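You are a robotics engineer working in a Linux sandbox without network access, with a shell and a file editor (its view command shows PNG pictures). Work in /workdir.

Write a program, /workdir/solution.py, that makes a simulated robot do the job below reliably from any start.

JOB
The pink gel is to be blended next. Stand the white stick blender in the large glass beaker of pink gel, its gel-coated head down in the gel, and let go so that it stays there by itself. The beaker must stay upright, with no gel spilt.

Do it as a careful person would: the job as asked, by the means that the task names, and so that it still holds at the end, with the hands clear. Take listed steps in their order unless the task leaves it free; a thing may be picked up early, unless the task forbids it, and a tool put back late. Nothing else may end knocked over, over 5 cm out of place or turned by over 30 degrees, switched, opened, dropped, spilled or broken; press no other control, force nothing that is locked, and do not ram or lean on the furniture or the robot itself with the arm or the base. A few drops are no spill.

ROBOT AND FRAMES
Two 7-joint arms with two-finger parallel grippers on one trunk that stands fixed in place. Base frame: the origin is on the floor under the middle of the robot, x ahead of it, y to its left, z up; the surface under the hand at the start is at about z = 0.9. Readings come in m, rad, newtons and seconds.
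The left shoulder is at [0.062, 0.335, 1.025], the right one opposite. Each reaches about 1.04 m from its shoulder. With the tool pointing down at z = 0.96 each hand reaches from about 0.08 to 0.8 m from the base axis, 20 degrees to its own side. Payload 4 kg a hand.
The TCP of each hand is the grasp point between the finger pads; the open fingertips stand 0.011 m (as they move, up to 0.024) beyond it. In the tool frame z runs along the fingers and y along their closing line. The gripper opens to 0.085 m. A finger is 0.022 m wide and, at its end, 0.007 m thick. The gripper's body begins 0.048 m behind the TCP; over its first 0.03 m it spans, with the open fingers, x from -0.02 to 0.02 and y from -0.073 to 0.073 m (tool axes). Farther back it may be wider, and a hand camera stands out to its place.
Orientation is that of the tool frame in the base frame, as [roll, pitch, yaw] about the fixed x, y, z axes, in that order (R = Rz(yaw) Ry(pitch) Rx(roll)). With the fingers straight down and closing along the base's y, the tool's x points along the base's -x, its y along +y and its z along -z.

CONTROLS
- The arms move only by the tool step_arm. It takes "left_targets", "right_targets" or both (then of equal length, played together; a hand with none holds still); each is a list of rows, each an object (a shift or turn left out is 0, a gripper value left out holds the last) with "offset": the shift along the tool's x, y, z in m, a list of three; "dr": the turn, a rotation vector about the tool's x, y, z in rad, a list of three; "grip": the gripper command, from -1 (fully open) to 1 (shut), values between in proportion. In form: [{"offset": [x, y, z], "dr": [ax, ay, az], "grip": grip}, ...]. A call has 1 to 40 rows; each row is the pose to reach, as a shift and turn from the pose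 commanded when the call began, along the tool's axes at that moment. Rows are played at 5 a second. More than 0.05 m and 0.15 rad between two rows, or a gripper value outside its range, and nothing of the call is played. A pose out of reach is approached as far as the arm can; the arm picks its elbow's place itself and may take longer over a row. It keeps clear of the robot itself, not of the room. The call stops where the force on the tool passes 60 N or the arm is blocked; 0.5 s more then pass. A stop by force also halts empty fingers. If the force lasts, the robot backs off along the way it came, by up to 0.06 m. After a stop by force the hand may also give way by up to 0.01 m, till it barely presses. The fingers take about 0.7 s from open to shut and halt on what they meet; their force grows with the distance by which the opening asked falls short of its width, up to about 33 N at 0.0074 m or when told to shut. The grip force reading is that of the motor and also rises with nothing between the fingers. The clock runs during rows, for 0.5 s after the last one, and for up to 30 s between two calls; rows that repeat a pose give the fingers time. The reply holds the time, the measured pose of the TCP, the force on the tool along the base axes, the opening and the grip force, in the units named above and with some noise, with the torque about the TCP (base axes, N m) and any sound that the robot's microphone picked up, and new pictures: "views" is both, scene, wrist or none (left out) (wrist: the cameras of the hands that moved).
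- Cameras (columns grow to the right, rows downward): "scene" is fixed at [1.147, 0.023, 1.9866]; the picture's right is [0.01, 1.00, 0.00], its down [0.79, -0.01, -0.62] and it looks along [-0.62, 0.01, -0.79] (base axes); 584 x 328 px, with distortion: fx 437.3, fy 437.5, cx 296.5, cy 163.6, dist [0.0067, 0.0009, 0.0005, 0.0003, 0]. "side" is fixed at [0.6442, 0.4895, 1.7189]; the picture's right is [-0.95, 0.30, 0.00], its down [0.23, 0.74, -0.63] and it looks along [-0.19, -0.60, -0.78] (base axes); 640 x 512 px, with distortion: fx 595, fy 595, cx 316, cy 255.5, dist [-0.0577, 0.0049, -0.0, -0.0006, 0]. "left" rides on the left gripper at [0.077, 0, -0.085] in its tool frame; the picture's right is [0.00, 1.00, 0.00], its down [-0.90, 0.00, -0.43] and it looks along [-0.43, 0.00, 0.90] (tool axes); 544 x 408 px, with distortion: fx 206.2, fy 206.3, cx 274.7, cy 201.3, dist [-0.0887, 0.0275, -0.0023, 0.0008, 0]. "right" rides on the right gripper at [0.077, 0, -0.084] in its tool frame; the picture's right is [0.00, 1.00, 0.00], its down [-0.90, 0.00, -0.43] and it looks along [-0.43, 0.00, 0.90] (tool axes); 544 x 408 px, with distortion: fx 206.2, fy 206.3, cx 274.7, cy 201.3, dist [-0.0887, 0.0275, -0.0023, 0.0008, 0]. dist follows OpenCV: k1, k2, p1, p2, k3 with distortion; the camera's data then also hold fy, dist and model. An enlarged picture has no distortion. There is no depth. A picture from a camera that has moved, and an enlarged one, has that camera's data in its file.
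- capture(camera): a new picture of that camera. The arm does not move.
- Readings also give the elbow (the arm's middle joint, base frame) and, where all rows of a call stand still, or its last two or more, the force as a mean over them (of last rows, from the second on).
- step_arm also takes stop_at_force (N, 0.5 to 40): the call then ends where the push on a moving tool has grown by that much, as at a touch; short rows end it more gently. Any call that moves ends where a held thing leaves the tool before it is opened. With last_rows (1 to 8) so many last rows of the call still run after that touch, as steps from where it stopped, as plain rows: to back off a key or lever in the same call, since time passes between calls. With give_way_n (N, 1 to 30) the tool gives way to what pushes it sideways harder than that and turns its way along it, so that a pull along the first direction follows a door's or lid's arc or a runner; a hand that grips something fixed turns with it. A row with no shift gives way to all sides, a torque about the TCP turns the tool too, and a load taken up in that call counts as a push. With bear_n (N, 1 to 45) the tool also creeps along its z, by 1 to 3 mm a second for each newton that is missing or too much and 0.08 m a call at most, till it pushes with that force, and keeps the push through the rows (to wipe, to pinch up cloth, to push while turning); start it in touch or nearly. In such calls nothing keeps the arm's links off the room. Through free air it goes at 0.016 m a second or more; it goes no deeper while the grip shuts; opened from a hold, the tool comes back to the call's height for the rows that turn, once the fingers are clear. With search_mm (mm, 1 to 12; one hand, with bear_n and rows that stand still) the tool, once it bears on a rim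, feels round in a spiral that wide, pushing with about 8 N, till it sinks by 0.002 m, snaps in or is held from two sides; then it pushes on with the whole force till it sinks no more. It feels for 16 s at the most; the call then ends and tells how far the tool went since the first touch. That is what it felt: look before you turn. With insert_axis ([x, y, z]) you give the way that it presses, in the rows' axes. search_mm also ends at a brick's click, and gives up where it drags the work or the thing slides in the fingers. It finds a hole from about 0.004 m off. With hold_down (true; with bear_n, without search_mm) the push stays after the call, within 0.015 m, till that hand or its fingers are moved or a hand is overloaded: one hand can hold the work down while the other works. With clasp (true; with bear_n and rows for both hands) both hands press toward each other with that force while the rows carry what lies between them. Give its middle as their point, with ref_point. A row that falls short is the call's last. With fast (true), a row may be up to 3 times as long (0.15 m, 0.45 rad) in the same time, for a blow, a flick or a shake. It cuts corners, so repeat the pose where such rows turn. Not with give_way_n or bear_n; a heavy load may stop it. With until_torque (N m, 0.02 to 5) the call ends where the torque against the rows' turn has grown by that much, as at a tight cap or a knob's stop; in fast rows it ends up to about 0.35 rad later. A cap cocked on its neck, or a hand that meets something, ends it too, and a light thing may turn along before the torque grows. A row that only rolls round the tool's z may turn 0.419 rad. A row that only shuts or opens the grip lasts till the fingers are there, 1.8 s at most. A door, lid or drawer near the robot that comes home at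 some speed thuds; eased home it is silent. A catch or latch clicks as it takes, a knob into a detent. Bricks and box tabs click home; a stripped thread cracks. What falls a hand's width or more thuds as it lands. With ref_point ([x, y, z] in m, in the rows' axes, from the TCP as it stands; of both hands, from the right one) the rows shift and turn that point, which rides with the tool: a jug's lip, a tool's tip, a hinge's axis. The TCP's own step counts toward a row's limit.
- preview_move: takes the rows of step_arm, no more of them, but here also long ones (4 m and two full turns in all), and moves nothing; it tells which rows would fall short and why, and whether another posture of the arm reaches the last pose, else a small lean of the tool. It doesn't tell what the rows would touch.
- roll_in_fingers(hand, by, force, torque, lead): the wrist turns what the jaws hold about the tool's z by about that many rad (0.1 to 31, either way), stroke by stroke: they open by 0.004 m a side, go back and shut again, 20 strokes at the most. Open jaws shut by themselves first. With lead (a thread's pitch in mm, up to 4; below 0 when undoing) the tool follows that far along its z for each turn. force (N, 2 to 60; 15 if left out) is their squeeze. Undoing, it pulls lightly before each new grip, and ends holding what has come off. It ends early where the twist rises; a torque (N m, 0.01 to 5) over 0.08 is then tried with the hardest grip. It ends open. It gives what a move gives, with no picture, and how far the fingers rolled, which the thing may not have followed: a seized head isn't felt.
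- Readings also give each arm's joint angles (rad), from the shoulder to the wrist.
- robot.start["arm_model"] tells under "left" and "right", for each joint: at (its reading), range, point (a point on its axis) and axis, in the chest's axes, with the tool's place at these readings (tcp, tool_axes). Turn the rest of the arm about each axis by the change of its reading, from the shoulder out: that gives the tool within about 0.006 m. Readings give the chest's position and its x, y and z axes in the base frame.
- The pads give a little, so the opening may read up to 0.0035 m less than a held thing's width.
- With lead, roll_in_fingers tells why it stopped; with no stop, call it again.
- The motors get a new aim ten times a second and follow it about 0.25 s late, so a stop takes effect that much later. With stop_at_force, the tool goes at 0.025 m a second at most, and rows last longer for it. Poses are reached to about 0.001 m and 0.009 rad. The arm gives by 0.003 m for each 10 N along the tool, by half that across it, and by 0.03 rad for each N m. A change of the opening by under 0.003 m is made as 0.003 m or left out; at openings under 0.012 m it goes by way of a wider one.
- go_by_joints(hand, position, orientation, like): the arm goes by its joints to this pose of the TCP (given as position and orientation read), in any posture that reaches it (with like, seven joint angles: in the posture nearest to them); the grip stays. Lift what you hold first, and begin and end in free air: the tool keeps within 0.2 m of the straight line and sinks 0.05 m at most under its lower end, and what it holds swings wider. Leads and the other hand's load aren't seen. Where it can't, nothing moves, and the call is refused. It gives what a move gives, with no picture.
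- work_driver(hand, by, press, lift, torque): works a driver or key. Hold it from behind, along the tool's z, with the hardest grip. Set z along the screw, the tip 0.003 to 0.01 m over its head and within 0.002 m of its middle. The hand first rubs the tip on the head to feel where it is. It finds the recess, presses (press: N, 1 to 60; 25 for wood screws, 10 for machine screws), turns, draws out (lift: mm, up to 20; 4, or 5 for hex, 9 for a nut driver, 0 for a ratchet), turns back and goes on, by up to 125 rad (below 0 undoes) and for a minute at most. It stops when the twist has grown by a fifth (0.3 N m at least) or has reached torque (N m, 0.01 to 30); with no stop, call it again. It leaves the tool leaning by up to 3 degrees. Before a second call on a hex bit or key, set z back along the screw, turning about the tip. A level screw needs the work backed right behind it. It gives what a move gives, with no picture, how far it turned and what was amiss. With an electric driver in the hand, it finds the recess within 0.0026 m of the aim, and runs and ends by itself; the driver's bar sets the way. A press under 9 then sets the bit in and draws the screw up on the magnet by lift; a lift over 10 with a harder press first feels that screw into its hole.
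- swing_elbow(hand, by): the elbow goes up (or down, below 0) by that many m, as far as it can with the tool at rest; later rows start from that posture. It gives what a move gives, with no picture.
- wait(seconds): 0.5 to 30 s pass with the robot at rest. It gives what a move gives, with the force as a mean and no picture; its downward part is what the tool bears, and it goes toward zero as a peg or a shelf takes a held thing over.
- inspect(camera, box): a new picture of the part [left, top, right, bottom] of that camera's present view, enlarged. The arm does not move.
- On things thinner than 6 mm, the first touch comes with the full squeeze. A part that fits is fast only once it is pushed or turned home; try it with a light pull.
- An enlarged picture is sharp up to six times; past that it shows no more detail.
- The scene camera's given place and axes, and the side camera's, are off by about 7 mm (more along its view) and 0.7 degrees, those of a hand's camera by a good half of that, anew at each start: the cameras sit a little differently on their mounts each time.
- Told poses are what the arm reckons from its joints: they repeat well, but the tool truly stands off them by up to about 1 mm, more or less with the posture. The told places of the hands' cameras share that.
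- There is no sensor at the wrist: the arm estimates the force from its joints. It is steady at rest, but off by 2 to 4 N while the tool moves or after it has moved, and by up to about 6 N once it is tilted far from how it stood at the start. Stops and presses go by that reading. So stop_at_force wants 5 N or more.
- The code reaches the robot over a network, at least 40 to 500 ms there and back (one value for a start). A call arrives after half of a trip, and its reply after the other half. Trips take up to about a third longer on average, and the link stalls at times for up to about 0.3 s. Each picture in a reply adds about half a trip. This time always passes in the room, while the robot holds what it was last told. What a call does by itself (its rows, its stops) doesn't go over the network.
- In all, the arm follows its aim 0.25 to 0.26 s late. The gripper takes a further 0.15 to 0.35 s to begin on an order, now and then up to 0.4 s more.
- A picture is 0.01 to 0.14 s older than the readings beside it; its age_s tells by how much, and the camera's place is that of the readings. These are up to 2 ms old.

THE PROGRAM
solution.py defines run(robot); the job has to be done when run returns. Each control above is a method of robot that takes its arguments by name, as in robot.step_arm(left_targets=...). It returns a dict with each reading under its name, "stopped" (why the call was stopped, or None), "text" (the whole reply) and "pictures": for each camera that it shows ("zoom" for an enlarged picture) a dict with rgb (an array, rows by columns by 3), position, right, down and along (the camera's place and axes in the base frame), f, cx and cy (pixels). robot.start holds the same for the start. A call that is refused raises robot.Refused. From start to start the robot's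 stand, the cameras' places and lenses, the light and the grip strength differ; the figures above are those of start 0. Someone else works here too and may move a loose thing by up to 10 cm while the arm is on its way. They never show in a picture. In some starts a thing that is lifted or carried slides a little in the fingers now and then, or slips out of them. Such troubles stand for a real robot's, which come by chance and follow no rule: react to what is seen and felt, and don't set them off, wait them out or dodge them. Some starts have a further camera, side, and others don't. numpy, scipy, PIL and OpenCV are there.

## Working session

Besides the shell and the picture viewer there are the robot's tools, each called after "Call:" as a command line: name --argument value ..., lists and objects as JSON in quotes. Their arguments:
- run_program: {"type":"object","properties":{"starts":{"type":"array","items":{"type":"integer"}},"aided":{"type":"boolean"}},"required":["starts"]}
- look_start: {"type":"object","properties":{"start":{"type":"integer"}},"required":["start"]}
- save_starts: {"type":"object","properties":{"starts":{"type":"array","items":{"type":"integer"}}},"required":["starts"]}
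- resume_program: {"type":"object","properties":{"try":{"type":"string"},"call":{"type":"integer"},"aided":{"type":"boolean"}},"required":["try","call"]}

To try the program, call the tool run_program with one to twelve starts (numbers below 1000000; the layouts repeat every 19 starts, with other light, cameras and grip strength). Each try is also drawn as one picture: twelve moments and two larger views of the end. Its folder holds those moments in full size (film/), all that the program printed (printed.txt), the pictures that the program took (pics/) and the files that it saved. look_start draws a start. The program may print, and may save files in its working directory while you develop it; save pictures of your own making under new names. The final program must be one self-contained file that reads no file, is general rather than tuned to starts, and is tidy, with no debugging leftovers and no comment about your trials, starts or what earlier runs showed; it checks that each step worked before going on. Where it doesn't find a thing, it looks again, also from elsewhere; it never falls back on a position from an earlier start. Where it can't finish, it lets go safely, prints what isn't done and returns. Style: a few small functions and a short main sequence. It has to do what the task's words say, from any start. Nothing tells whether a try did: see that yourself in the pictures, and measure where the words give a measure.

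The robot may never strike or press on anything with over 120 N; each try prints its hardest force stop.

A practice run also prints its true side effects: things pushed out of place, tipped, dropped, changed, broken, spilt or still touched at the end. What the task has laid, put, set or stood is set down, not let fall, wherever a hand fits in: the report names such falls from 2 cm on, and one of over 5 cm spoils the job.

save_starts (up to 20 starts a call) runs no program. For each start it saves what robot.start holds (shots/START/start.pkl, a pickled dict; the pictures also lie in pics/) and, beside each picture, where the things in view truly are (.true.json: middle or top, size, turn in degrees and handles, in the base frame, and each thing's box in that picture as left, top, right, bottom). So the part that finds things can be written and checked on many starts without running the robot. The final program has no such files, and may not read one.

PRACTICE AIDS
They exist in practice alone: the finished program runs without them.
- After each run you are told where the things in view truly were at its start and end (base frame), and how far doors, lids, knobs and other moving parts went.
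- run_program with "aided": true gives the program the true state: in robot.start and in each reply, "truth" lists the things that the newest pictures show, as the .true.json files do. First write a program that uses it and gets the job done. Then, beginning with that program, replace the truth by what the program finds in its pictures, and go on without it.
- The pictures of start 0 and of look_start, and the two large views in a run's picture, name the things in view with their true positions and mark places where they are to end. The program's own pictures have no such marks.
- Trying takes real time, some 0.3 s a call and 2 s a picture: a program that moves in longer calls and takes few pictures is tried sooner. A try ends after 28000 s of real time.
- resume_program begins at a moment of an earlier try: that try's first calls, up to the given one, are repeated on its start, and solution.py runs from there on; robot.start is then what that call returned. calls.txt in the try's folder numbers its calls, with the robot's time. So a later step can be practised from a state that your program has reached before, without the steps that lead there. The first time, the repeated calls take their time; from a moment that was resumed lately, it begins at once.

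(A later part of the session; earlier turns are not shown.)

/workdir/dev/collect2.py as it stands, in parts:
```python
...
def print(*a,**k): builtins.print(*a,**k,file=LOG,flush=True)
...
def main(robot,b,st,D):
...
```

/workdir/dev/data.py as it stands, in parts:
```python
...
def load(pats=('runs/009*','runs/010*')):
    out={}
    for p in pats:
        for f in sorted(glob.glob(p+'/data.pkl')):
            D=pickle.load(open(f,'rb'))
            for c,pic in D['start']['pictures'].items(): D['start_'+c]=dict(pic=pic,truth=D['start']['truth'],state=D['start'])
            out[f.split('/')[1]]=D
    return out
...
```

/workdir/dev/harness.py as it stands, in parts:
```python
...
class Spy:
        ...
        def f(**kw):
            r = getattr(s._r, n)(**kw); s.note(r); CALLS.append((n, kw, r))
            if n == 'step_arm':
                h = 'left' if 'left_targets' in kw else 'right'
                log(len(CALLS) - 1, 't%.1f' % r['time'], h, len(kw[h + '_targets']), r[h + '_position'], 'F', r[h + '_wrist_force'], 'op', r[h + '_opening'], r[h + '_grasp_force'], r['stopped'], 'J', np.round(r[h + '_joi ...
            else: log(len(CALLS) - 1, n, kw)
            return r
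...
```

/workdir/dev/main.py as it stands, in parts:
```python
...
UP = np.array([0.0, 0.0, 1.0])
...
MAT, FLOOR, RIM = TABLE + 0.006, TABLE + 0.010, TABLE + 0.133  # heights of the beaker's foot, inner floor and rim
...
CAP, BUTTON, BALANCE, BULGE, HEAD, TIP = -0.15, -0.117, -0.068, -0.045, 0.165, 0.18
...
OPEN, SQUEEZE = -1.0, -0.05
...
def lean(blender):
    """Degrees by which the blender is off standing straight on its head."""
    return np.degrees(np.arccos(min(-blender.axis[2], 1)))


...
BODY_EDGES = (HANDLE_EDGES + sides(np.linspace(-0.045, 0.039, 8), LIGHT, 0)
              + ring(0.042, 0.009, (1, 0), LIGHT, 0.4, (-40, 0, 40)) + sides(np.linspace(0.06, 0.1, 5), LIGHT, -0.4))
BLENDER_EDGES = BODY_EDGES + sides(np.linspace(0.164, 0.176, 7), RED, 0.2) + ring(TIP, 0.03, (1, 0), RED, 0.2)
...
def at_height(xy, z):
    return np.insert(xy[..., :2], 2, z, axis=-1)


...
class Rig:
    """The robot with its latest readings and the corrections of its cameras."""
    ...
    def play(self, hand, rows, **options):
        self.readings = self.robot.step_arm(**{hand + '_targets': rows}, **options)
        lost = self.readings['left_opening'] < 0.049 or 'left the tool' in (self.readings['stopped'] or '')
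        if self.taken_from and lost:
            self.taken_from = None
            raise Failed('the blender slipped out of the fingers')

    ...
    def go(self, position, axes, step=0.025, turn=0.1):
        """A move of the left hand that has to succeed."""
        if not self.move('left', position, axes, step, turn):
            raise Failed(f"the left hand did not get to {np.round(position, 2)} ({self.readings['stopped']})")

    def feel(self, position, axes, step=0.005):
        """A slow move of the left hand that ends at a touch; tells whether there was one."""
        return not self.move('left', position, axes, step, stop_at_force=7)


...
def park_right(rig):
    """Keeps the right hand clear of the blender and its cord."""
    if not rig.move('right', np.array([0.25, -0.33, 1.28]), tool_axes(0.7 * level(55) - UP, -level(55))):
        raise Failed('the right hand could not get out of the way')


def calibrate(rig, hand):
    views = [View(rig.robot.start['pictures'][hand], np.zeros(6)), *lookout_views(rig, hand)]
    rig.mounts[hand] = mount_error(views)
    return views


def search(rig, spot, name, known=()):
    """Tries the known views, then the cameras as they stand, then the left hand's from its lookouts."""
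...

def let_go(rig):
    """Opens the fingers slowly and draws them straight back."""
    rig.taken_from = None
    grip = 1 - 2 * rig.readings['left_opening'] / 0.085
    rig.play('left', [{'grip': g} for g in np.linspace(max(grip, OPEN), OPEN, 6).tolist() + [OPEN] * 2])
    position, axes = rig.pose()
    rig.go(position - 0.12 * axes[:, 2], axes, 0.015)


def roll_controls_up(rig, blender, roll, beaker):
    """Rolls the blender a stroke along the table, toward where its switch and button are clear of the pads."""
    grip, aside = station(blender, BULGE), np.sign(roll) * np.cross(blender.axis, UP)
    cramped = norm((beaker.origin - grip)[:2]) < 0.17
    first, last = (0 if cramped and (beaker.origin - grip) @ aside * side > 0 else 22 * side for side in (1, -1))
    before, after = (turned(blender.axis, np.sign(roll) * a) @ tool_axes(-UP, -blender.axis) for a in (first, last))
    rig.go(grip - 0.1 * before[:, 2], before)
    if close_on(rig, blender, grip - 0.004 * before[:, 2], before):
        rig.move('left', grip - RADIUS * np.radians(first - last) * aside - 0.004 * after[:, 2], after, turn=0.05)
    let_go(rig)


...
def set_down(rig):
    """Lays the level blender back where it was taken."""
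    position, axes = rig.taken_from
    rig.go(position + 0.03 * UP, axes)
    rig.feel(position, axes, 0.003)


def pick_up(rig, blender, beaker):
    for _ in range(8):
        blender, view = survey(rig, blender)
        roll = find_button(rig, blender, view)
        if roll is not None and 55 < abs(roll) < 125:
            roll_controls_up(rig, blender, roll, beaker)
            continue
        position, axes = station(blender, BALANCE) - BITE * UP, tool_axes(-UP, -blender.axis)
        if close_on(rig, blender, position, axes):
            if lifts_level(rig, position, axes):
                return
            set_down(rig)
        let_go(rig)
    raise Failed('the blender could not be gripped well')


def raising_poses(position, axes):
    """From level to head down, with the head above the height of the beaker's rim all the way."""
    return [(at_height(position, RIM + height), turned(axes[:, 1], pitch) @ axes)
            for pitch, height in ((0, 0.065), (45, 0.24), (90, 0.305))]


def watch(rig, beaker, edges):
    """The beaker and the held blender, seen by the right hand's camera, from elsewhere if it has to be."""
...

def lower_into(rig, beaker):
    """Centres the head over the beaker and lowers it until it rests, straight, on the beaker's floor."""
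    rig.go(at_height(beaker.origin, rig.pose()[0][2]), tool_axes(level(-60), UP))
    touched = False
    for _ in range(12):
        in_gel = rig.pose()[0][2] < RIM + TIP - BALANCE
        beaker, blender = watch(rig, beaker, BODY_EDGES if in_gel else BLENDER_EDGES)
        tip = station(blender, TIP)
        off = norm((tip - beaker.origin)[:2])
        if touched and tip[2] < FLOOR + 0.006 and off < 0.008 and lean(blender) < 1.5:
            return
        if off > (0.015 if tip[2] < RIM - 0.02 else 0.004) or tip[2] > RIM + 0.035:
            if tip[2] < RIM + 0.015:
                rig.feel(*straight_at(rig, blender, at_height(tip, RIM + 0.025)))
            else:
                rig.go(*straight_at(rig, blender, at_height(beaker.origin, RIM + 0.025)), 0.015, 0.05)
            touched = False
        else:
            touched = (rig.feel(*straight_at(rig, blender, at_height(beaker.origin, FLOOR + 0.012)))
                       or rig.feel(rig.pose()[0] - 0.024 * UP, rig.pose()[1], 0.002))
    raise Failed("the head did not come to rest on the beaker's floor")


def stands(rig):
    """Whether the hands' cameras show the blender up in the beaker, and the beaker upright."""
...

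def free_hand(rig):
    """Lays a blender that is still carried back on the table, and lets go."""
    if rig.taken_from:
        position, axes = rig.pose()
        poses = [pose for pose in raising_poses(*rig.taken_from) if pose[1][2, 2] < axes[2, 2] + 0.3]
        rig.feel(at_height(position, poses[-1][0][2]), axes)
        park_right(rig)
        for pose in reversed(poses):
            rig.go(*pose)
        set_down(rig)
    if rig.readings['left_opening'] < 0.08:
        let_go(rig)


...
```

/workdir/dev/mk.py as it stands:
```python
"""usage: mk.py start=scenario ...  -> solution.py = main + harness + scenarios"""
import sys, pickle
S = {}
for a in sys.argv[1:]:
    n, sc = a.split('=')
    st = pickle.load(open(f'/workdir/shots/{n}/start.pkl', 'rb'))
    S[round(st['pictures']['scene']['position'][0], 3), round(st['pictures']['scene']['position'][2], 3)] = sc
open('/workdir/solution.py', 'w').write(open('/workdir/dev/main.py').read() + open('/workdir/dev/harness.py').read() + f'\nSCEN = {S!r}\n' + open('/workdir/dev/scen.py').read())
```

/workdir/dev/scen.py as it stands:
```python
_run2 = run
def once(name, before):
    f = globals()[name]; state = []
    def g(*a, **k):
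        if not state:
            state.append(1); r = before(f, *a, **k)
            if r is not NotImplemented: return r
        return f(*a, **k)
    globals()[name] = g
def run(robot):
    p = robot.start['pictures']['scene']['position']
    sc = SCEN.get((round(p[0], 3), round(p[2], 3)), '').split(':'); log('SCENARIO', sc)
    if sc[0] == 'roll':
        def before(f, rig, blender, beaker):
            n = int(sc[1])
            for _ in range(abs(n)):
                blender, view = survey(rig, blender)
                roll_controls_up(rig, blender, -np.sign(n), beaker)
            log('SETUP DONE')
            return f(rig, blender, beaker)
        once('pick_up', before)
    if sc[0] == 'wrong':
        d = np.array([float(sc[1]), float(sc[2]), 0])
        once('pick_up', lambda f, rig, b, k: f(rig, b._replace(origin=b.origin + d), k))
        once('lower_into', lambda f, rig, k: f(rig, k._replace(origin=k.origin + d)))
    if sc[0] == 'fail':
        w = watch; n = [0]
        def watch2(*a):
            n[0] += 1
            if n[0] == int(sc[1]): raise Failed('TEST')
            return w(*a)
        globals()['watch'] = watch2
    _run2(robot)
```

Call:
run_program --starts '[1,2,3]' --aided true

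```text
start 1: the program ran to its end; ended at 146 s after 87 calls; force stops 0; side effects: none; picture: runs/014_start1/film.png
truly, at the start (base frame, m): stick blender middle [0.394, 0.084, 0.931], turned 171.0 degrees; large glass beaker middle [0.6, -0.006, 0.97], turned 90.0 degrees; blender run button middle [0.376, -0.032, 0.96], slid to -0.0 (shut 0.0, open 0.003); blender speed switch middle [0.383, 0.011, 0.961], slid to 0.0 (shut 0.0, open 0.013); beater disc middle [0.42, 0.251, 0.931], turned to -0.0 degrees (shut 0.0, open 360.0); silicone spatula middle [0.557, -0.071, 0.912], turned 16.0 degrees; silicone mat middle [0.605, 0.014, 0.903], turned 92.0 degrees
truly, at the end (base frame, m): stick blender middle [0.6, 0.001, 1.09], turned 164.0 degrees; large glass beaker middle [0.6, -0.006, 0.97], turned 90.0 degrees; blender speed switch middle [0.608, 0.03, 1.165], slid to -0.0 (shut 0.0, open 0.013); blender run button middle [0.608, 0.029, 1.208], slid to -0.0 (shut 0.0, open 0.003); beater disc middle [0.6, 0.002, 0.922], turned to 0.3 degrees (shut 0.0, open 360.0); silicone mat middle [0.605, 0.014, 0.903], turned 92.0 degrees; silicone spatula middle [0.557, -0.071, 0.912], turned 16.0 degrees; cream jar lid middle [0.735, 0.3, 0.949], turned 100.0 degrees; cream jar middle [0.735, 0.3, 0.926], turned 100.0 degrees; blender cord middle [0.554, -0.369, 1.056]; cream jar lid middle [0.66, 0.395, 0.949], turned 160.0 degrees; cream jar middle [0.66, 0.395, 0.926], turned 160.0 degrees; cream jar lid middle [0.755, 0.425, 0.949], turned 120.0 degrees
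truly, parts that move: blender run button slides from 0 (shut) to 3 (open) mm: -0 at the start, -0 to -0 on the way, -0 at the end; blender speed switch slides from 0 (shut) to 13 (open) mm: 0 at the start, 0 to 0 on the way, -0 at the end; beater disc turns from 0 (shut) to 360 (open) degrees: -0 at the start, -0 to 0.3 on the way, 0.3 at the end; digital scale tare button slides from 0 (shut) to 2 (open) mm: -0 at the start, -0 to -0 on the way, -0 at the end
Done: the blender stands in the gel.

start 2: the program ran to its end; ended at 170 s after 86 calls; force stops 0; side effects: none; picture: runs/014_start2/film.png
truly, at the start (base frame, m): stick blender middle [0.394, 0.034, 0.931], turned 171.0 degrees; large glass beaker middle [0.6, -0.056, 0.97], turned 90.0 degrees; blender run button middle [0.376, -0.082, 0.96], slid to -0.0 (shut 0.0, open 0.003); blender speed switch middle [0.383, -0.039, 0.961], slid to 0.0 (shut 0.0, open 0.013); beater disc middle [0.42, 0.201, 0.931], turned to -0.0 degrees (shut 0.0, open 360.0); silicone spatula middle [0.557, -0.121, 0.912], turned 16.0 degrees; silicone mat middle [0.605, -0.036, 0.903], turned 92.0 degrees
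truly, at the end (base frame, m): stick blender middle [0.604, -0.046, 1.09], turned -105.0 degrees; large glass beaker middle [0.6, -0.056, 0.97], turned 90.0 degrees; blender speed switch middle [0.575, -0.038, 1.165], slid to -0.0 (shut 0.0, open 0.013); blender run button middle [0.576, -0.039, 1.208], slid to -0.0 (shut 0.0, open 0.003); silicone mat middle [0.605, -0.036, 0.903], turned 92.0 degrees; silicone spatula middle [0.557, -0.121, 0.912], turned 16.0 degrees; cream jar lid middle [0.735, 0.25, 0.949], turned 100.0 degrees; cream jar middle [0.735, 0.25, 0.926], turned 100.0 degrees; cream jar lid middle [0.66, 0.345, 0.949], turned 160.0 degrees; cream jar middle [0.66, 0.345, 0.926], turned 160.0 degrees; blender cord middle [0.567, -0.416, 1.051]; cream jar lid middle [0.755, 0.375, 0.949], turned 120.0 degrees
truly, parts that move: blender run button slides from 0 (shut) to 3 (open) mm: -0 at the start, -0 to -0 on the way, -0 at the end; blender speed switch slides from 0 (shut) to 13 (open) mm: 0 at the start, 0 to 0 on the way, -0 at the end; beater disc turns from 0 (shut) to 360 (open) degrees: -0 at the start, -0 to -0 on the way, 0 at the end; digital scale tare button slides from 0 (shut) to 2 (open) mm: -0 at the start, -0 to -0 on the way, -0 at the end
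Done: the blender stands in the gel.

start 3: the program ran to its end; ended at 149 s after 89 calls; force stops 0; side effects: none; picture: runs/014_start3/film.png
truly, at the start (base frame, m): stick blender middle [0.444, 0.084, 0.931], turned 171.0 degrees; large glass beaker middle [0.65, -0.006, 0.97], turned 90.0 degrees; blender speed switch middle [0.433, 0.011, 0.961], slid to 0.0 (shut 0.0, open 0.013); blender run button middle [0.426, -0.032, 0.96], slid to -0.0 (shut 0.0, open 0.003); beater disc middle [0.47, 0.251, 0.931], turned to -0.0 degrees (shut 0.0, open 360.0); silicone spatula middle [0.607, -0.071, 0.912], turned 16.0 degrees
truly, at the end (base frame, m): stick blender middle [0.651, 0.002, 1.09], turned 165.0 degrees; large glass beaker middle [0.65, -0.006, 0.97], turned 90.0 degrees; blender speed switch middle [0.659, 0.031, 1.165], slid to -0.0 (shut 0.0, open 0.013); blender run button middle [0.659, 0.03, 1.208], slid to -0.0 (shut 0.0, open 0.003); beater disc middle [0.651, 0.002, 0.922], turned to 0.2 degrees (shut 0.0, open 360.0); silicone mat middle [0.655, 0.014, 0.903], turned 92.0 degrees; silicone spatula middle [0.607, -0.071, 0.912], turned 16.0 degrees; cream jar lid middle [0.785, 0.3, 0.949], turned 100.0 degrees; cream jar middle [0.785, 0.3, 0.926], turned 100.0 degrees; cream jar lid middle [0.71, 0.395, 0.949], turned 160.0 degrees; cream jar middle [0.71, 0.395, 0.926], turned 160.0 degrees; blender cord middle [0.604, -0.369, 1.056]; cream jar lid middle [0.805, 0.425, 0.949], turned 120.0 degrees
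truly, parts that move: blender speed switch slides from 0 (shut) to 13 (open) mm: 0 at the start, 0 to 0 on the way, -0 at the end; blender run button slides from 0 (shut) to 3 (open) mm: -0 at the start, -0 to -0 on the way, -0 at the end; beater disc turns from 0 (shut) to 360 (open) degrees: -0 at the start, -0 to 0.2 on the way, 0.2 at the end; digital scale tare button slides from 0 (shut) to 2 (open) mm: -0 at the start, -0 to -0 on the way, -0 at the end
Setback: the left hand did not get to [0.53 0.02 1.05] (None).
Done: the blender stands in the gel.
```

```bash
cd /workdir && for n in 1 2 3; do echo == $n; grep -E "button_roll|SETUP|False|lifts|None$| op 0.06" runs/014_start$n/log.txt | sed 's/ J .*//' | cut -c1-140; done; grep -B12 -A3 "SETUP" runs/014_start3/log.txt | grep left | cut -c1-200; python3 - <<'EOF'
import pickle
c = pickle.load(open('/workdir/runs/014_start3/calls.pkl','rb'))
for i,x in enumerate(c):
    if 'out of reach' in x[2].get('text',''): print(i, x[2]['left_position'], x[2]['left_joint angles'], [l for l in x[2]['text'].splitlines() if 'out of reach' in l])
EOF
```

```text
== 1
     > spot_beaker None
     > spot_beaker None
21 t35.1 left 6 [0.3847, 0.0393, 0.9351] F [1.7, 1.8, 3.2] op 0.0669 42.0 None
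22 t38.9 left 16 [0.4117, 0.0349, 0.9355] F [0.7, 1.1, 2.6] op 0.0669 41.7 None
34 t56.6 left 6 [0.4084, 0.0352, 0.9358] F [1.3, 1.9, 0.2] op 0.0669 41.4 None
35 t60.4 left 16 [0.4347, 0.0315, 0.9358] F [1.0, 1.6, 3.9] op 0.0669 41.7 None
SETUP DONE
     > button_roll None roll true 90 at [0.44, 0.077, 0.931]
     > button_roll None roll true 90 at [0.44, 0.077, 0.931]
     > button_roll 87.0 roll true 90 at [0.44, 0.077, 0.931]
52 t87.6 left 6 [0.4329, 0.0323, 0.9354] F [3.5, 1.0, -0.6] op 0.062 41.9 None
53 t89.7 left 8 [0.419, 0.034, 0.9377] F [-0.3, 1.9, 6.4] op 0.062 41.6 None
     > button_roll 52.5 roll true 45 at [0.414, 0.082, 0.931]
64 t110.3 left 6 [0.4016, 0.0142, 0.9261] F [2.7, 1.1, 2.0] op 0.0601 41.9 None
65 t111.9 left 4 [0.401, 0.0145, 0.9561] F [-0.5, 1.9, -10.4] op 0.0601 41.6 None
     > lifts_level True
67 t113.9 left 6 [0.4022, 0.0132, 1.0973] F [1.0, 2.6, -10.4] op 0.0601 41.5 None
68 t116.0 left 8 [0.4007, 0.014, 1.2739] F [1.4, 2.2, -10.1] op 0.0601 42.3 None
69 t118.4 left 8 [0.4029, 0.0146, 1.3374] F [1.2, 2.2, -9.3] op 0.0601 42.2 None
== 2
     > spot_beaker None
     > spot_beaker None
21 t42.5 left 6 [0.3881, -0.0095, 0.9349] F [-4.9, 0.4, 1.1] op 0.0669 29.0 None
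22 t46.5 left 16 [0.3626, -0.0062, 0.9347] F [-0.2, -0.3, 3.1] op 0.0669 28.6 None
34 t67.5 left 6 [0.3656, -0.0073, 0.9356] F [-5.8, -0.6, 1.8] op 0.0669 28.9 None
35 t71.5 left 16 [0.3396, -0.0031, 0.9353] F [-2.2, 0.4, 7.4] op 0.0669 28.9 None
SETUP DONE
     > button_roll None roll true -90 at [0.347, 0.041, 0.931]
     > button_roll -93.0 roll true -90 at [0.347, 0.041, 0.931]
51 t100.8 left 6 [0.3387, -0.0028, 0.9353] F [-2.7, 0.6, 4.3] op 0.0669 28.5 None
52 t104.8 left 16 [0.3661, -0.0073, 0.9357] F [-2.7, 1.6, 0.1] op 0.0669 28.4 None
     > button_roll -52.5 roll true -45 at [0.372, 0.037, 0.931]
63 t128.2 left 6 [0.3614, -0.0301, 0.926] F [-5.6, 0.0, 2.1] op 0.0602 28.8 None
64 t129.8 left 4 [0.3623, -0.0297, 0.9564] F [-4.4, -0.3, -8.4] op 0.0602 28.2 None
     > lifts_level True
66 t132.4 left 6 [0.3611, -0.0299, 1.0974] F [-2.7, 0.6, -8.7] op 0.0602 29.0 None
67 t135.0 left 8 [0.3624, -0.0285, 1.2733] F [-3.4, 0.1, -8.9] op 0.0602 28.8 None
68 t137.4 left 8 [0.362, -0.0303, 1.3374] F [-4.9, 0.3, -11.4] op 0.0602 28.8 None
69 t140.3 left 10 [0.6002, -0.0489, 1.3375] F [-6.3, -2.8, -7.4] op 0.0602 28.8 None
73 t145.8 left 3 [0.6051, -0.0493, 1.3036] F [-5.1, -3.2, -5.5] op 0.0602 29.2 None
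77 t155.1 left 28 [0.6053, -0.05, 1.1664] F [-4.7, -2.0, -3.7] op 0.0602 28.8 None
78 t157.7 left 13 [0.6054, -0.0507, 1.1583] F [-5.4, -2.3, 0.6] op 0.0602 28.6 stopped in row 9 (left hand): the force on the tool changed b
== 3
     > spot_beaker None
     > spot_beaker None
21 t36.6 left 6 [0.4359, 0.0403, 0.9351] F [0.2, 0.1, 0.8] op 0.0668 28.8 None
22 t40.4 left 16 [0.4638, 0.0358, 0.9349] F [0.2, -1.9, -0.5] op 0.0668 28.5 None
34 t58.6 left 6 [0.461, 0.0359, 0.9351] F [0.5, -0.6, 1.4] op 0.0668 28.7 None
35 t62.4 left 16 [0.4887, 0.032, 0.9353] F [-0.6, -1.5, 1.1] op 0.0668 28.7 None
     > spot_beaker None
     > button_roll None roll true 90 at [0.495, 0.077, 0.931]
     > button_roll None roll true 90 at [0.495, 0.077, 0.931]
     > button_roll 84.0 roll true 90 at [0.495, 0.077, 0.931]
54 t87.5 left 6 [0.4882, 0.0317, 0.9352] F [-1.6, 2.1, 0.3] op 0.062 28.8 None
55 t89.7 left 8 [0.4762, 0.0327, 0.9374] F [0.0, 0.0, 3.8] op 0.062 29.6 None
     > button_roll 52.5 roll true 45 at [0.471, 0.08, 0.931]
66 t110.3 left 6 [0.4607, 0.0122, 0.927] F [-0.1, -0.5, 1.0] op 0.06 28.8 None
67 t111.8 left 4 [0.4616, 0.0116, 0.9558] F [-1.2, -0.6, -11.2] op 0.06 29.1 None
     > lifts_level True
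69 t113.8 left 6 [0.4616, 0.012, 1.0976] F [1.3, -0.4, -10.9] op 0.06 29.0 None
70 t116.0 left 8 [0.4623, 0.0115, 1.2742] F [-0.7, -1.2, -11.6] op 0.06 28.3 None
71 t118.2 left 8 [0.4614, 0.0128, 1.3372] F [-1.3, 2.3, -11.9] op 0.06 28.9 None
72 t121.2 left 8 [0.646, -0.0028, 1.3383] F [-1.2, 3.0, -10.6] op 0.06 28.8 None
76 t126.7 left 3 [0.6518, -0.0029, 1.3033] F [0.4, 1.5, -8.6] op 0.06 28.3 None
80 t134.8 left 28 [0.6531, 0.0004, 1.1674] F [-0.3, 2.1, -6.6] op 0.06 28.8 None
81 t137.2 left 13 [0.6533, 0.0003, 1.1594] F [-1.6, 1.7, -1.3] op 0.06 28.1 stopped in row 9 (left hand): the force on the tool changed by a
37 [0.5237, 0.0264, 1.0236] [0.435, 0.981, -0.346, 0.45, 0.112, 2.056, 1.087] ['left hand out of reach, approached as far as the arm can: row 8 (row 8: joint 6 at its end (1 is at the shoulder); short by 0.012 m and 0.017 rad)']
46 [0.5875, -0.0064, 1.0992] [0.548, 0.984, -0.284, 0.101, 0.258, 2.061, 1.145] ['left hand out of reach, approached as far as the arm can: row 8 (row 8: joint 6 at its end (1 is at the shoulder); short by 0.004 m and 0.0 rad)']
```

```bash
cd /workdir && python3 - <<'EOF'
s = open('dev/main.py').read()
def rep(a, b):
    global s
    assert s.count(a) == 1, a
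    s = s.replace(a, b)
rep("rig.go(grip - 0.1 * before[:, 2], before)", "rig.go(grip - 0.08 * before[:, 2], before)")
rep("55 < abs(roll) < 125", "62 < abs(roll) < 118")
rep("def let_go(rig):", "def let_go(rig, back=0.12):")
rep("rig.go(position - 0.12 * axes[:, 2], axes, 0.015)", "rig.go(position - back * axes[:, 2], axes, 0.015)")
rep("turn=0.05)\n    let_go(rig)", "turn=0.05)\n    let_go(rig, 0.07)")
open('dev/main.py', 'w').write(s)
s = open('dev/scen.py').read()
rep("    _run2(robot)", """    if sc[0] == 'drop':
        def before(f, rig, position, axes):
            rig.taken_from = position, axes
            rig.go(position + 0.03 * UP, axes, 0.008)
            rig.play('left', [{'grip': -0.6}] * 2 + [{'grip': SQUEEZE}] * 4)
            return f(rig, position, axes)
        once('lifts_level', before)
    if sc[0] == 'blind':
        w = spot_beaker; n = [0]; w2 = watch
        def watch3(*a):
            n[0] = int(sc[1]); return w2(*a)
        def sb(v):
            if n[0] > 0:
                n[0] -= 1; return None
            return w(v)
        globals().update(watch=watch3, spot_beaker=sb)
    _run2(robot)""")
open('dev/scen.py', 'w').write(s)
EOF
python3 dev/mk.py 0=drop 6=blind:2 7=fail:3
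```

```text
(no output)
```

Call:
run_program --starts '[0,6,7]' --aided true

```text
start 0: the program ran to its end; ended at 102 s after 58 calls; force stops 0; side effects: none; picture: runs/015_start0/film.png
truly, at the start (base frame, m): stick blender middle [0.444, 0.084, 0.931], turned 171.0 degrees; large glass beaker middle [0.65, -0.006, 0.97], turned 90.0 degrees; blender speed switch middle [0.433, 0.011, 0.961], slid to 0.0 (shut 0.0, open 0.013); blender run button middle [0.426, -0.032, 0.96], slid to -0.0 (shut 0.0, open 0.003); beater disc middle [0.47, 0.251, 0.931], turned to -0.0 degrees (shut 0.0, open 360.0); silicone spatula middle [0.607, -0.071, 0.912], turned 16.0 degrees
truly, at the end (base frame, m): stick blender middle [0.65, 0.002, 1.09], turned -151.0 degrees; large glass beaker middle [0.65, -0.006, 0.97], turned 90.0 degrees; blender speed switch middle [0.635, 0.028, 1.165], slid to -0.0 (shut 0.0, open 0.013); blender run button middle [0.635, 0.027, 1.208], slid to -0.0 (shut 0.0, open 0.003); beater disc middle [0.65, 0.002, 0.922], turned to -0.2 degrees (shut 0.0, open 360.0); silicone mat middle [0.655, 0.014, 0.903], turned 92.0 degrees; silicone spatula middle [0.607, -0.071, 0.912], turned 16.0 degrees; cream jar lid middle [0.785, 0.3, 0.949], turned 100.0 degrees; cream jar middle [0.785, 0.3, 0.926], turned 100.0 degrees; cream jar lid middle [0.71, 0.395, 0.949], turned 160.0 degrees; cream jar middle [0.71, 0.395, 0.926], turned 160.0 degrees; blender cord middle [0.61, -0.369, 1.052]; cream jar lid middle [0.805, 0.425, 0.949], turned 120.0 degrees
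truly, parts that move: blender speed switch slides from 0 (shut) to 13 (open) mm: 0 at the start, 0 to 0 on the way, -0 at the end; blender run button slides from 0 (shut) to 3 (open) mm: -0 at the start, -0 to -0 on the way, -0 at the end; beater disc turns from 0 (shut) to 360 (open) degrees: -0 at the start, -0.2 to -0 on the way, -0.2 at the end; digital scale tare button slides from 0 (shut) to 2 (open) mm: -0 at the start, -0 to -0 on the way, -0 at the end
Done: the blender stands in the gel.

start 6: the program ran to its end; ended at 88 s after 55 calls; force stops 0; side effects: none; picture: runs/015_start6/film.png
truly, at the start (base frame, m): stick blender middle [0.444, 0.084, 0.931], turned 171.0 degrees; large glass beaker middle [0.65, -0.006, 0.97], turned 90.0 degrees; blender run button middle [0.426, -0.032, 0.96], slid to -0.0 (shut 0.0, open 0.003); blender speed switch middle [0.433, 0.011, 0.961], slid to 0.0 (shut 0.0, open 0.013); beater disc middle [0.47, 0.251, 0.931], turned to -0.0 degrees (shut 0.0, open 360.0); silicone spatula middle [0.607, -0.071, 0.912], turned 16.0 degrees
truly, at the end (base frame, m): stick blender middle [0.651, -0.001, 1.09], turned -150.0 degrees; large glass beaker middle [0.65, -0.006, 0.97], turned 90.0 degrees; blender speed switch middle [0.636, 0.024, 1.165], slid to -0.0 (shut 0.0, open 0.013); blender run button middle [0.636, 0.023, 1.208], slid to -0.0 (shut 0.0, open 0.003); beater disc middle [0.651, -0.001, 0.922], turned to -0.0 degrees (shut 0.0, open 360.0); silicone mat middle [0.655, 0.014, 0.903], turned 92.0 degrees; silicone spatula middle [0.607, -0.071, 0.912], turned 16.0 degrees; cream jar lid middle [0.785, 0.3, 0.949], turned 100.0 degrees; cream jar middle [0.785,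 0.3, 0.926], turned 100.0 degrees; cream jar lid middle [0.71, 0.395, 0.949], turned 160.0 degrees; cream jar middle [0.71, 0.395, 0.926], turned 160.0 degrees; blender cord middle [0.611, -0.37, 1.051]; cream jar lid middle [0.805, 0.425, 0.949], turned 120.0 degrees
truly, parts that move: blender run button slides from 0 (shut) to 3 (open) mm: -0 at the start, -0 to -0 on the way, -0 at the end; blender speed switch slides from 0 (shut) to 13 (open) mm: 0 at the start, 0 to 0 on the way, -0 at the end; beater disc turns from 0 (shut) to 360 (open) degrees: -0 at the start, -0 to -0 on the way, -0 at the end; digital scale tare button slides from 0 (shut) to 2 (open) mm: -0 at the start, -0 to -0 on the way, -0 at the end
Done: the blender stands in the gel.

start 7: the program ran to its end; ended at 137 s after 77 calls; force stops 0; side effects: spilled 3 ml or g; something was spilt; picture: runs/015_start7/film.png
truly, at the start (base frame, m): stick blender middle [0.394, 0.084, 0.931], turned 171.0 degrees; large glass beaker middle [0.6, -0.006, 0.97], turned 90.0 degrees; blender speed switch middle [0.383, 0.011, 0.961], slid to 0.0 (shut 0.0, open 0.013); blender run button middle [0.376, -0.032, 0.96], slid to -0.0 (shut 0.0, open 0.003); beater disc middle [0.42, 0.251, 0.931], turned to -0.0 degrees (shut 0.0, open 360.0); silicone spatula middle [0.557, -0.071, 0.912], turned 16.0 degrees; silicone mat middle [0.605, 0.014, 0.903], turned 92.0 degrees; blender cord middle [0.436, -0.463, 0.908]
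truly, at the end (base frame, m): stick blender middle [0.6, 0.0, 1.09], turned -151.0 degrees; large glass beaker middle [0.6, -0.006, 0.97], turned 90.0 degrees; blender speed switch middle [0.585, 0.026, 1.165], slid to -0.0 (shut 0.0, open 0.013); blender run button middle [0.586, 0.025, 1.208], slid to -0.0 (shut 0.0, open 0.003); silicone mat middle [0.605, 0.014, 0.903], turned 92.0 degrees; silicone spatula middle [0.557, -0.071, 0.912], turned 15.0 degrees; cream jar lid middle [0.735, 0.3, 0.949], turned 100.0 degrees; cream jar middle [0.735, 0.3, 0.926], turned 100.0 degrees; cream jar lid middle [0.66, 0.395, 0.949], turned 160.0 degrees; blender cord middle [0.558, -0.371, 1.053]; cream jar middle [0.66, 0.395, 0.926], turned 160.0 degrees; cream jar lid middle [0.755, 0.425, 0.949], turned 120.0 degrees
truly, parts that move: blender speed switch slides from 0 (shut) to 13 (open) mm: 0 at the start, 0 to 0 on the way, -0 at the end; blender run button slides from 0 (shut) to 3 (open) mm: -0 at the start, -0 to -0 on the way, -0 at the end; beater disc turns from 0 (shut) to 360 (open) degrees: -0 at the start, -0 to -0 on the way, 0 at the end; digital scale tare button slides from 0 (shut) to 2 (open) mm: -0 at the start, -0 to -0 on the way, -0 at the end
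Setback: TEST.
Done: the blender stands in the gel.
```

```bash
cd /workdir && grep -n -A22 "close_on True" runs/015_start0/log.txt | head -30 | sed 's/ J .*//' | cut -c1-190; grep -E "in_fingers|right [0-9]" runs/015_start6/log.txt | sed 's/ J .*//' | cut -c1-150 | tail -14
```

```text
32:     > close_on True
33-21 t39.7 left 4 [0.4315, 0.0175, 0.9552] F [0.5, 0.7, -10.5] op 0.0596 32.5 None
34-22 t42.2 left 6 [0.4321, 0.0169, 0.9555] F [2.3, 0.0, 3.3] op 0.0588 33.1 None
35-23 t43.0 left 1 [0.4317, 0.0168, 0.9554] F [4.7, -0.6, 1.3] op 0.0588 32.4 None
36-24 capture {'camera': 'left'}
37-     > in_fingers score 0.64 lean 91.0 errgrip [-2.2, 0.9, 0.0] errtip [-2.7, 0.9, 4.5] errang 1.1 TRUEhold [-6.2, -0.5, 24.4] swing 0.2 tip [0.4727, 0.2677, 0.931]
38-     > lifts_level False
39-25 t44.2 left 1 [0.4316, 0.0167, 0.9555] F [2.9, 0.8, -1.6] op 0.0588 32.8 None
40-26 t45.6 left 10 [0.4315, 0.017, 0.9553] F [1.5, 1.4, 0.2] op 0.0588 32.6 stopped in row 3 (left hand): the force on the tool changed by as much as was asked; the commanded pose now lies 
41-27 t48.5 left 8 [0.4315, 0.0171, 0.9553] F [1.9, 0.6, -0.6] op 0.0852 0.0 None
42-28 t50.7 left 8 [0.4325, 0.0167, 1.0758] F [1.2, -0.5, -0.7] op 0.0852 0.0 None
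43-29 t51.5 left 1 [0.4313, 0.0176, 1.1007] F [0.1, 0.0, -1.0] op 0.0852 0.0 None
44-30 capture {'camera': 'left'}
45-     > spot_blender score 0.56 lean 90.0 errgrip [-1.4, -0.3, 0.0] errtip [-2.1, -0.2, 0.0] errang 0.2
46-     > button_roll 0.0 roll true 0 at [0.443, 0.09, 0.931]
47-31 t57.7 left 23 [0.4313, 0.0224, 0.9859] F [1.6, -0.5, 0.8] op 0.0852 0.2 None
48-32 capture {'camera': 'left'}
49-     > still_there True
50-33 t61.1 left 12 [0.43, 0.0228, 0.9258] F [0.9, 0.2, 3.1] op 0.0852 0.0 None
51-34 capture {'camera': 'left'}
52-     > still_there True
53-35 t63.9 left 6 [0.4303, 0.0228, 0.9263] F [1.7, 0.3, 2.9] op 0.0596 33.4 None
54:     > close_on True
55-36 t65.4 left 4 [0.4305, 0.0228, 0.9551] F [0.4, -0.1, -10.0] op 0.0596 32.8 None
56-37 capture {'camera': 'left'}
57-     > in_fingers score 0.48 lean 85.1 errgrip [-0.6, -2.3, -6.0] errtip [-0.0, -3.3, -24.7] errang 4.3 TRUEhold [-1.0, -0.2, -4.6] swing 0.5 tip [0.468, 0.269, 0.9572]
58-     > lifts_level True
59-38 t67.6 left 6 [0.431, 0.0227, 1.0991] F [1.2, -0.1, -10.1] op 0.0596 32.9 None
60-39 t70.0 left 8 [0.4315, 0.0226, 1.2727] F [-0.6, 0.1, -7.2] op 0.0596 32.8 None
61-40 t72.3 left 8 [0.4303, 0.0232, 1.3377] F [0.7, -2.3, -7.7] op 0.0596 33.3 None
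     > in_fingers score 0.41 lean 87.5 errgrip [-0.9, 0.5, 1.3] errtip [-0.1, 0.1, -9.5] errang 2.5 TRUEhold [-0.4, 0.2, -3.6] swing -0.2 tip [0.473, 
27 t52.5 right 5 [0.4115, -0.2396, 1.2995] F [0.4, -0.1, -0.7] op 0.0853 0.1 None
29 t53.8 right 2 [0.3738, -0.1945, 1.2989] F [1.6, -0.6, -0.5] op 0.0853 0.0 None
31 t55.5 right 3 [0.4573, -0.2779, 1.3011] F [-0.7, 1.6, 0.5] op 0.0853 0.1 None
     > in_fingers score 0.51 lean 0.4 errgrip [1.7, 0.1, 2.3] errtip [0.7, -1.2, 2.3] errang 0.4 TRUEhold [-0.2, 1.4, -3.7] swing -0.2 tip [0.65, 0.00
35 t59.2 right 2 [0.4112, -0.2425, 1.3006] F [1.0, 1.5, 0.3] op 0.0853 0.0 None
37 t60.6 right 2 [0.3719, -0.1983, 1.2997] F [1.3, -0.1, 1.3] op 0.0853 0.1 None
39 t62.4 right 3 [0.4571, -0.2811, 1.3008] F [0.3, -0.1, -0.3] op 0.0853 0.0 None
     > in_fingers score 0.53 lean 0.0 errgrip [1.8, 0.2, 2.9] errtip [1.8, 0.1, 2.9] errang 0.0 TRUEhold [-0.7, 1.7, -3.9] swing -0.0 tip [0.65, -0.00
44 t73.6 right 2 [0.4114, -0.2416, 1.2999] F [2.2, 0.3, -0.1] op 0.0853 0.1 None
46 t75.3 right 2 [0.3732, -0.197, 1.2995] F [0.7, -1.0, 0.0] op 0.0853 0.0 None
48 t77.0 right 3 [0.4562, -0.2804, 1.3007] F [0.9, 1.1, 0.0] op 0.0853 0.0 None
     > in_fingers score 0.48 lean 0.3 errgrip [1.0, -1.1, 3.4] errtip [0.4, 0.0, 3.4] errang 0.3 TRUEhold [-1.0, 0.3, -4.2] swing -0.0 tip [0.651, -0.
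55 t87.7 right 6 [0.2499, -0.3305, 1.2793] F [1.4, 0.0, 1.5] op 0.0853 0.1 None
```

View /workdir/runs/015_start6/film.png

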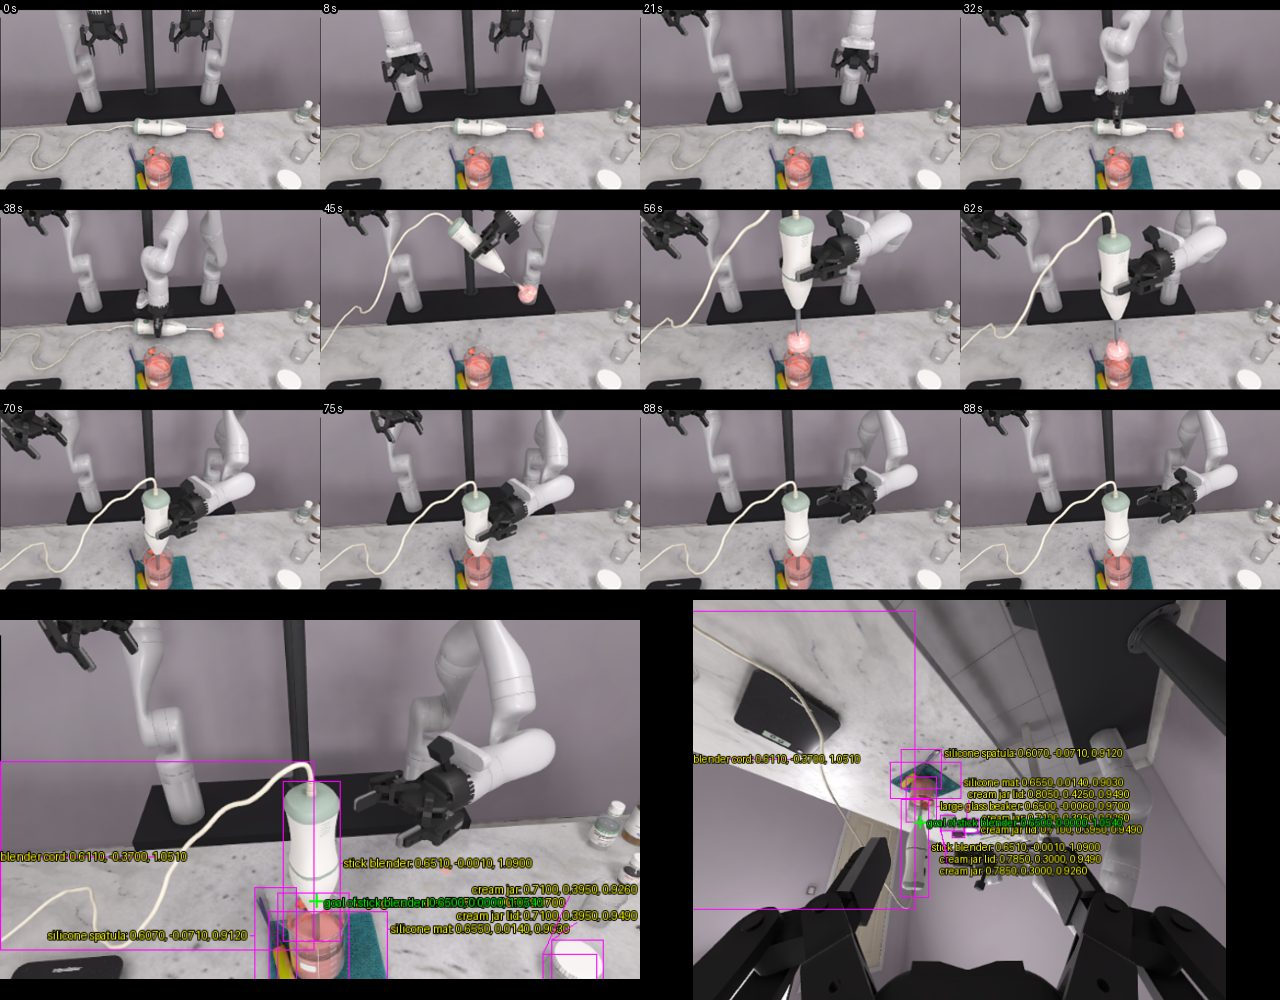

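```bash
cd /workdir && python3 - <<'EOF'
s = open('dev/main.py').read()
def rep(a, b):
    global s
    assert s.count(a) == 1, a
    s = s.replace(a, b)
rep('''def lower_into(rig, beaker):''', '''def dipped(rig):
    """Whether the hand holds the blender head down, with the head well below the height of the rim."""
    position, axes = rig.pose()
    return bool(rig.taken_from) and axes[2, 0] > 0.8 and position[2] - (TIP - BALANCE) < RIM - 0.03


def lower_into(rig, beaker):''')
rep('''    for _ in range(12):
        in_gel = rig.pose()[0][2] < RIM + TIP - BALANCE
        beaker, blender = watch(rig, beaker, BODY_EDGES if in_gel else BLENDER_EDGES)
''', '''    for leeway in np.linspace(1, 2.4, 12):
        beaker, blender = watch(rig, beaker, BODY_EDGES if dipped(rig) else BLENDER_EDGES)
''')
rep("if touched and tip[2] < FLOOR + 0.006 and off < 0.008 and lean(blender) < 1.5:", "if touched and tip[2] < FLOOR + 0.006 * leeway and off < 0.015 and lean(blender) < 1.4 * leeway:")
rep("off > (0.015 if tip[2] < RIM - 0.02 else 0.004)", "off > (0.015 if dipped(rig) else 0.003 * leeway)")
i = s.index('def free_hand(rig):')
s = s[:i] + '''def unload(rig):
    """Rests a blender that is still carried: on its head if that would drip, else back where it lay."""
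    position, axes = rig.pose()
    if dipped(rig):
        rig.feel(at_height(position, FLOOR + TIP - BALANCE - 0.02), axes, 0.002)
    elif rig.taken_from:
        poses = [pose for pose in raising_poses(*rig.taken_from) if pose[1][2, 2] < axes[2, 2] + 0.3]
        rig.feel(at_height(position, poses[-1][0][2]), axes)
        park_right(rig)
        for pose in reversed(poses):
            rig.go(*pose)
        set_down(rig)


def attempt(rig, known):
    """One go at the job, from and to empty hands; tells whether it is done."""
    try:
        beaker = search(rig, spot_beaker, 'beaker', known)
        pick_up(rig, search(rig, spot_blender, 'blender', known), beaker)
        for pose in raising_poses(*rig.taken_from):
            rig.go(*pose)
        lower_into(rig, beaker)
    except (Failed, rig.robot.Refused) as why:
        print(f'Setback: {why}.')
        unload(rig)
    placed = dipped(rig)
    if rig.readings['left_opening'] < 0.08:
        let_go(rig)
    done = placed and stands(rig)
    park_right(rig)
    return done


def run(robot):
    rig = Rig(robot)
    try:
        calibrate(rig, 'right')
        park_right(rig)
        known = calibrate(rig, 'left')[::-1]
        if attempt(rig, known) or any(attempt(rig, ()) for _ in range(4)):
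            return print('Done: the blender stands in the gel.')
    except (Failed, robot.Refused) as why:
        print(f'Stopped: {why}.')
    print('Not done: the blender does not stand in the beaker.')
'''
open('dev/main.py', 'w').write(s)
EOF
python3 dev/mk.py 7=fail:3
```

```text
(no output)
```

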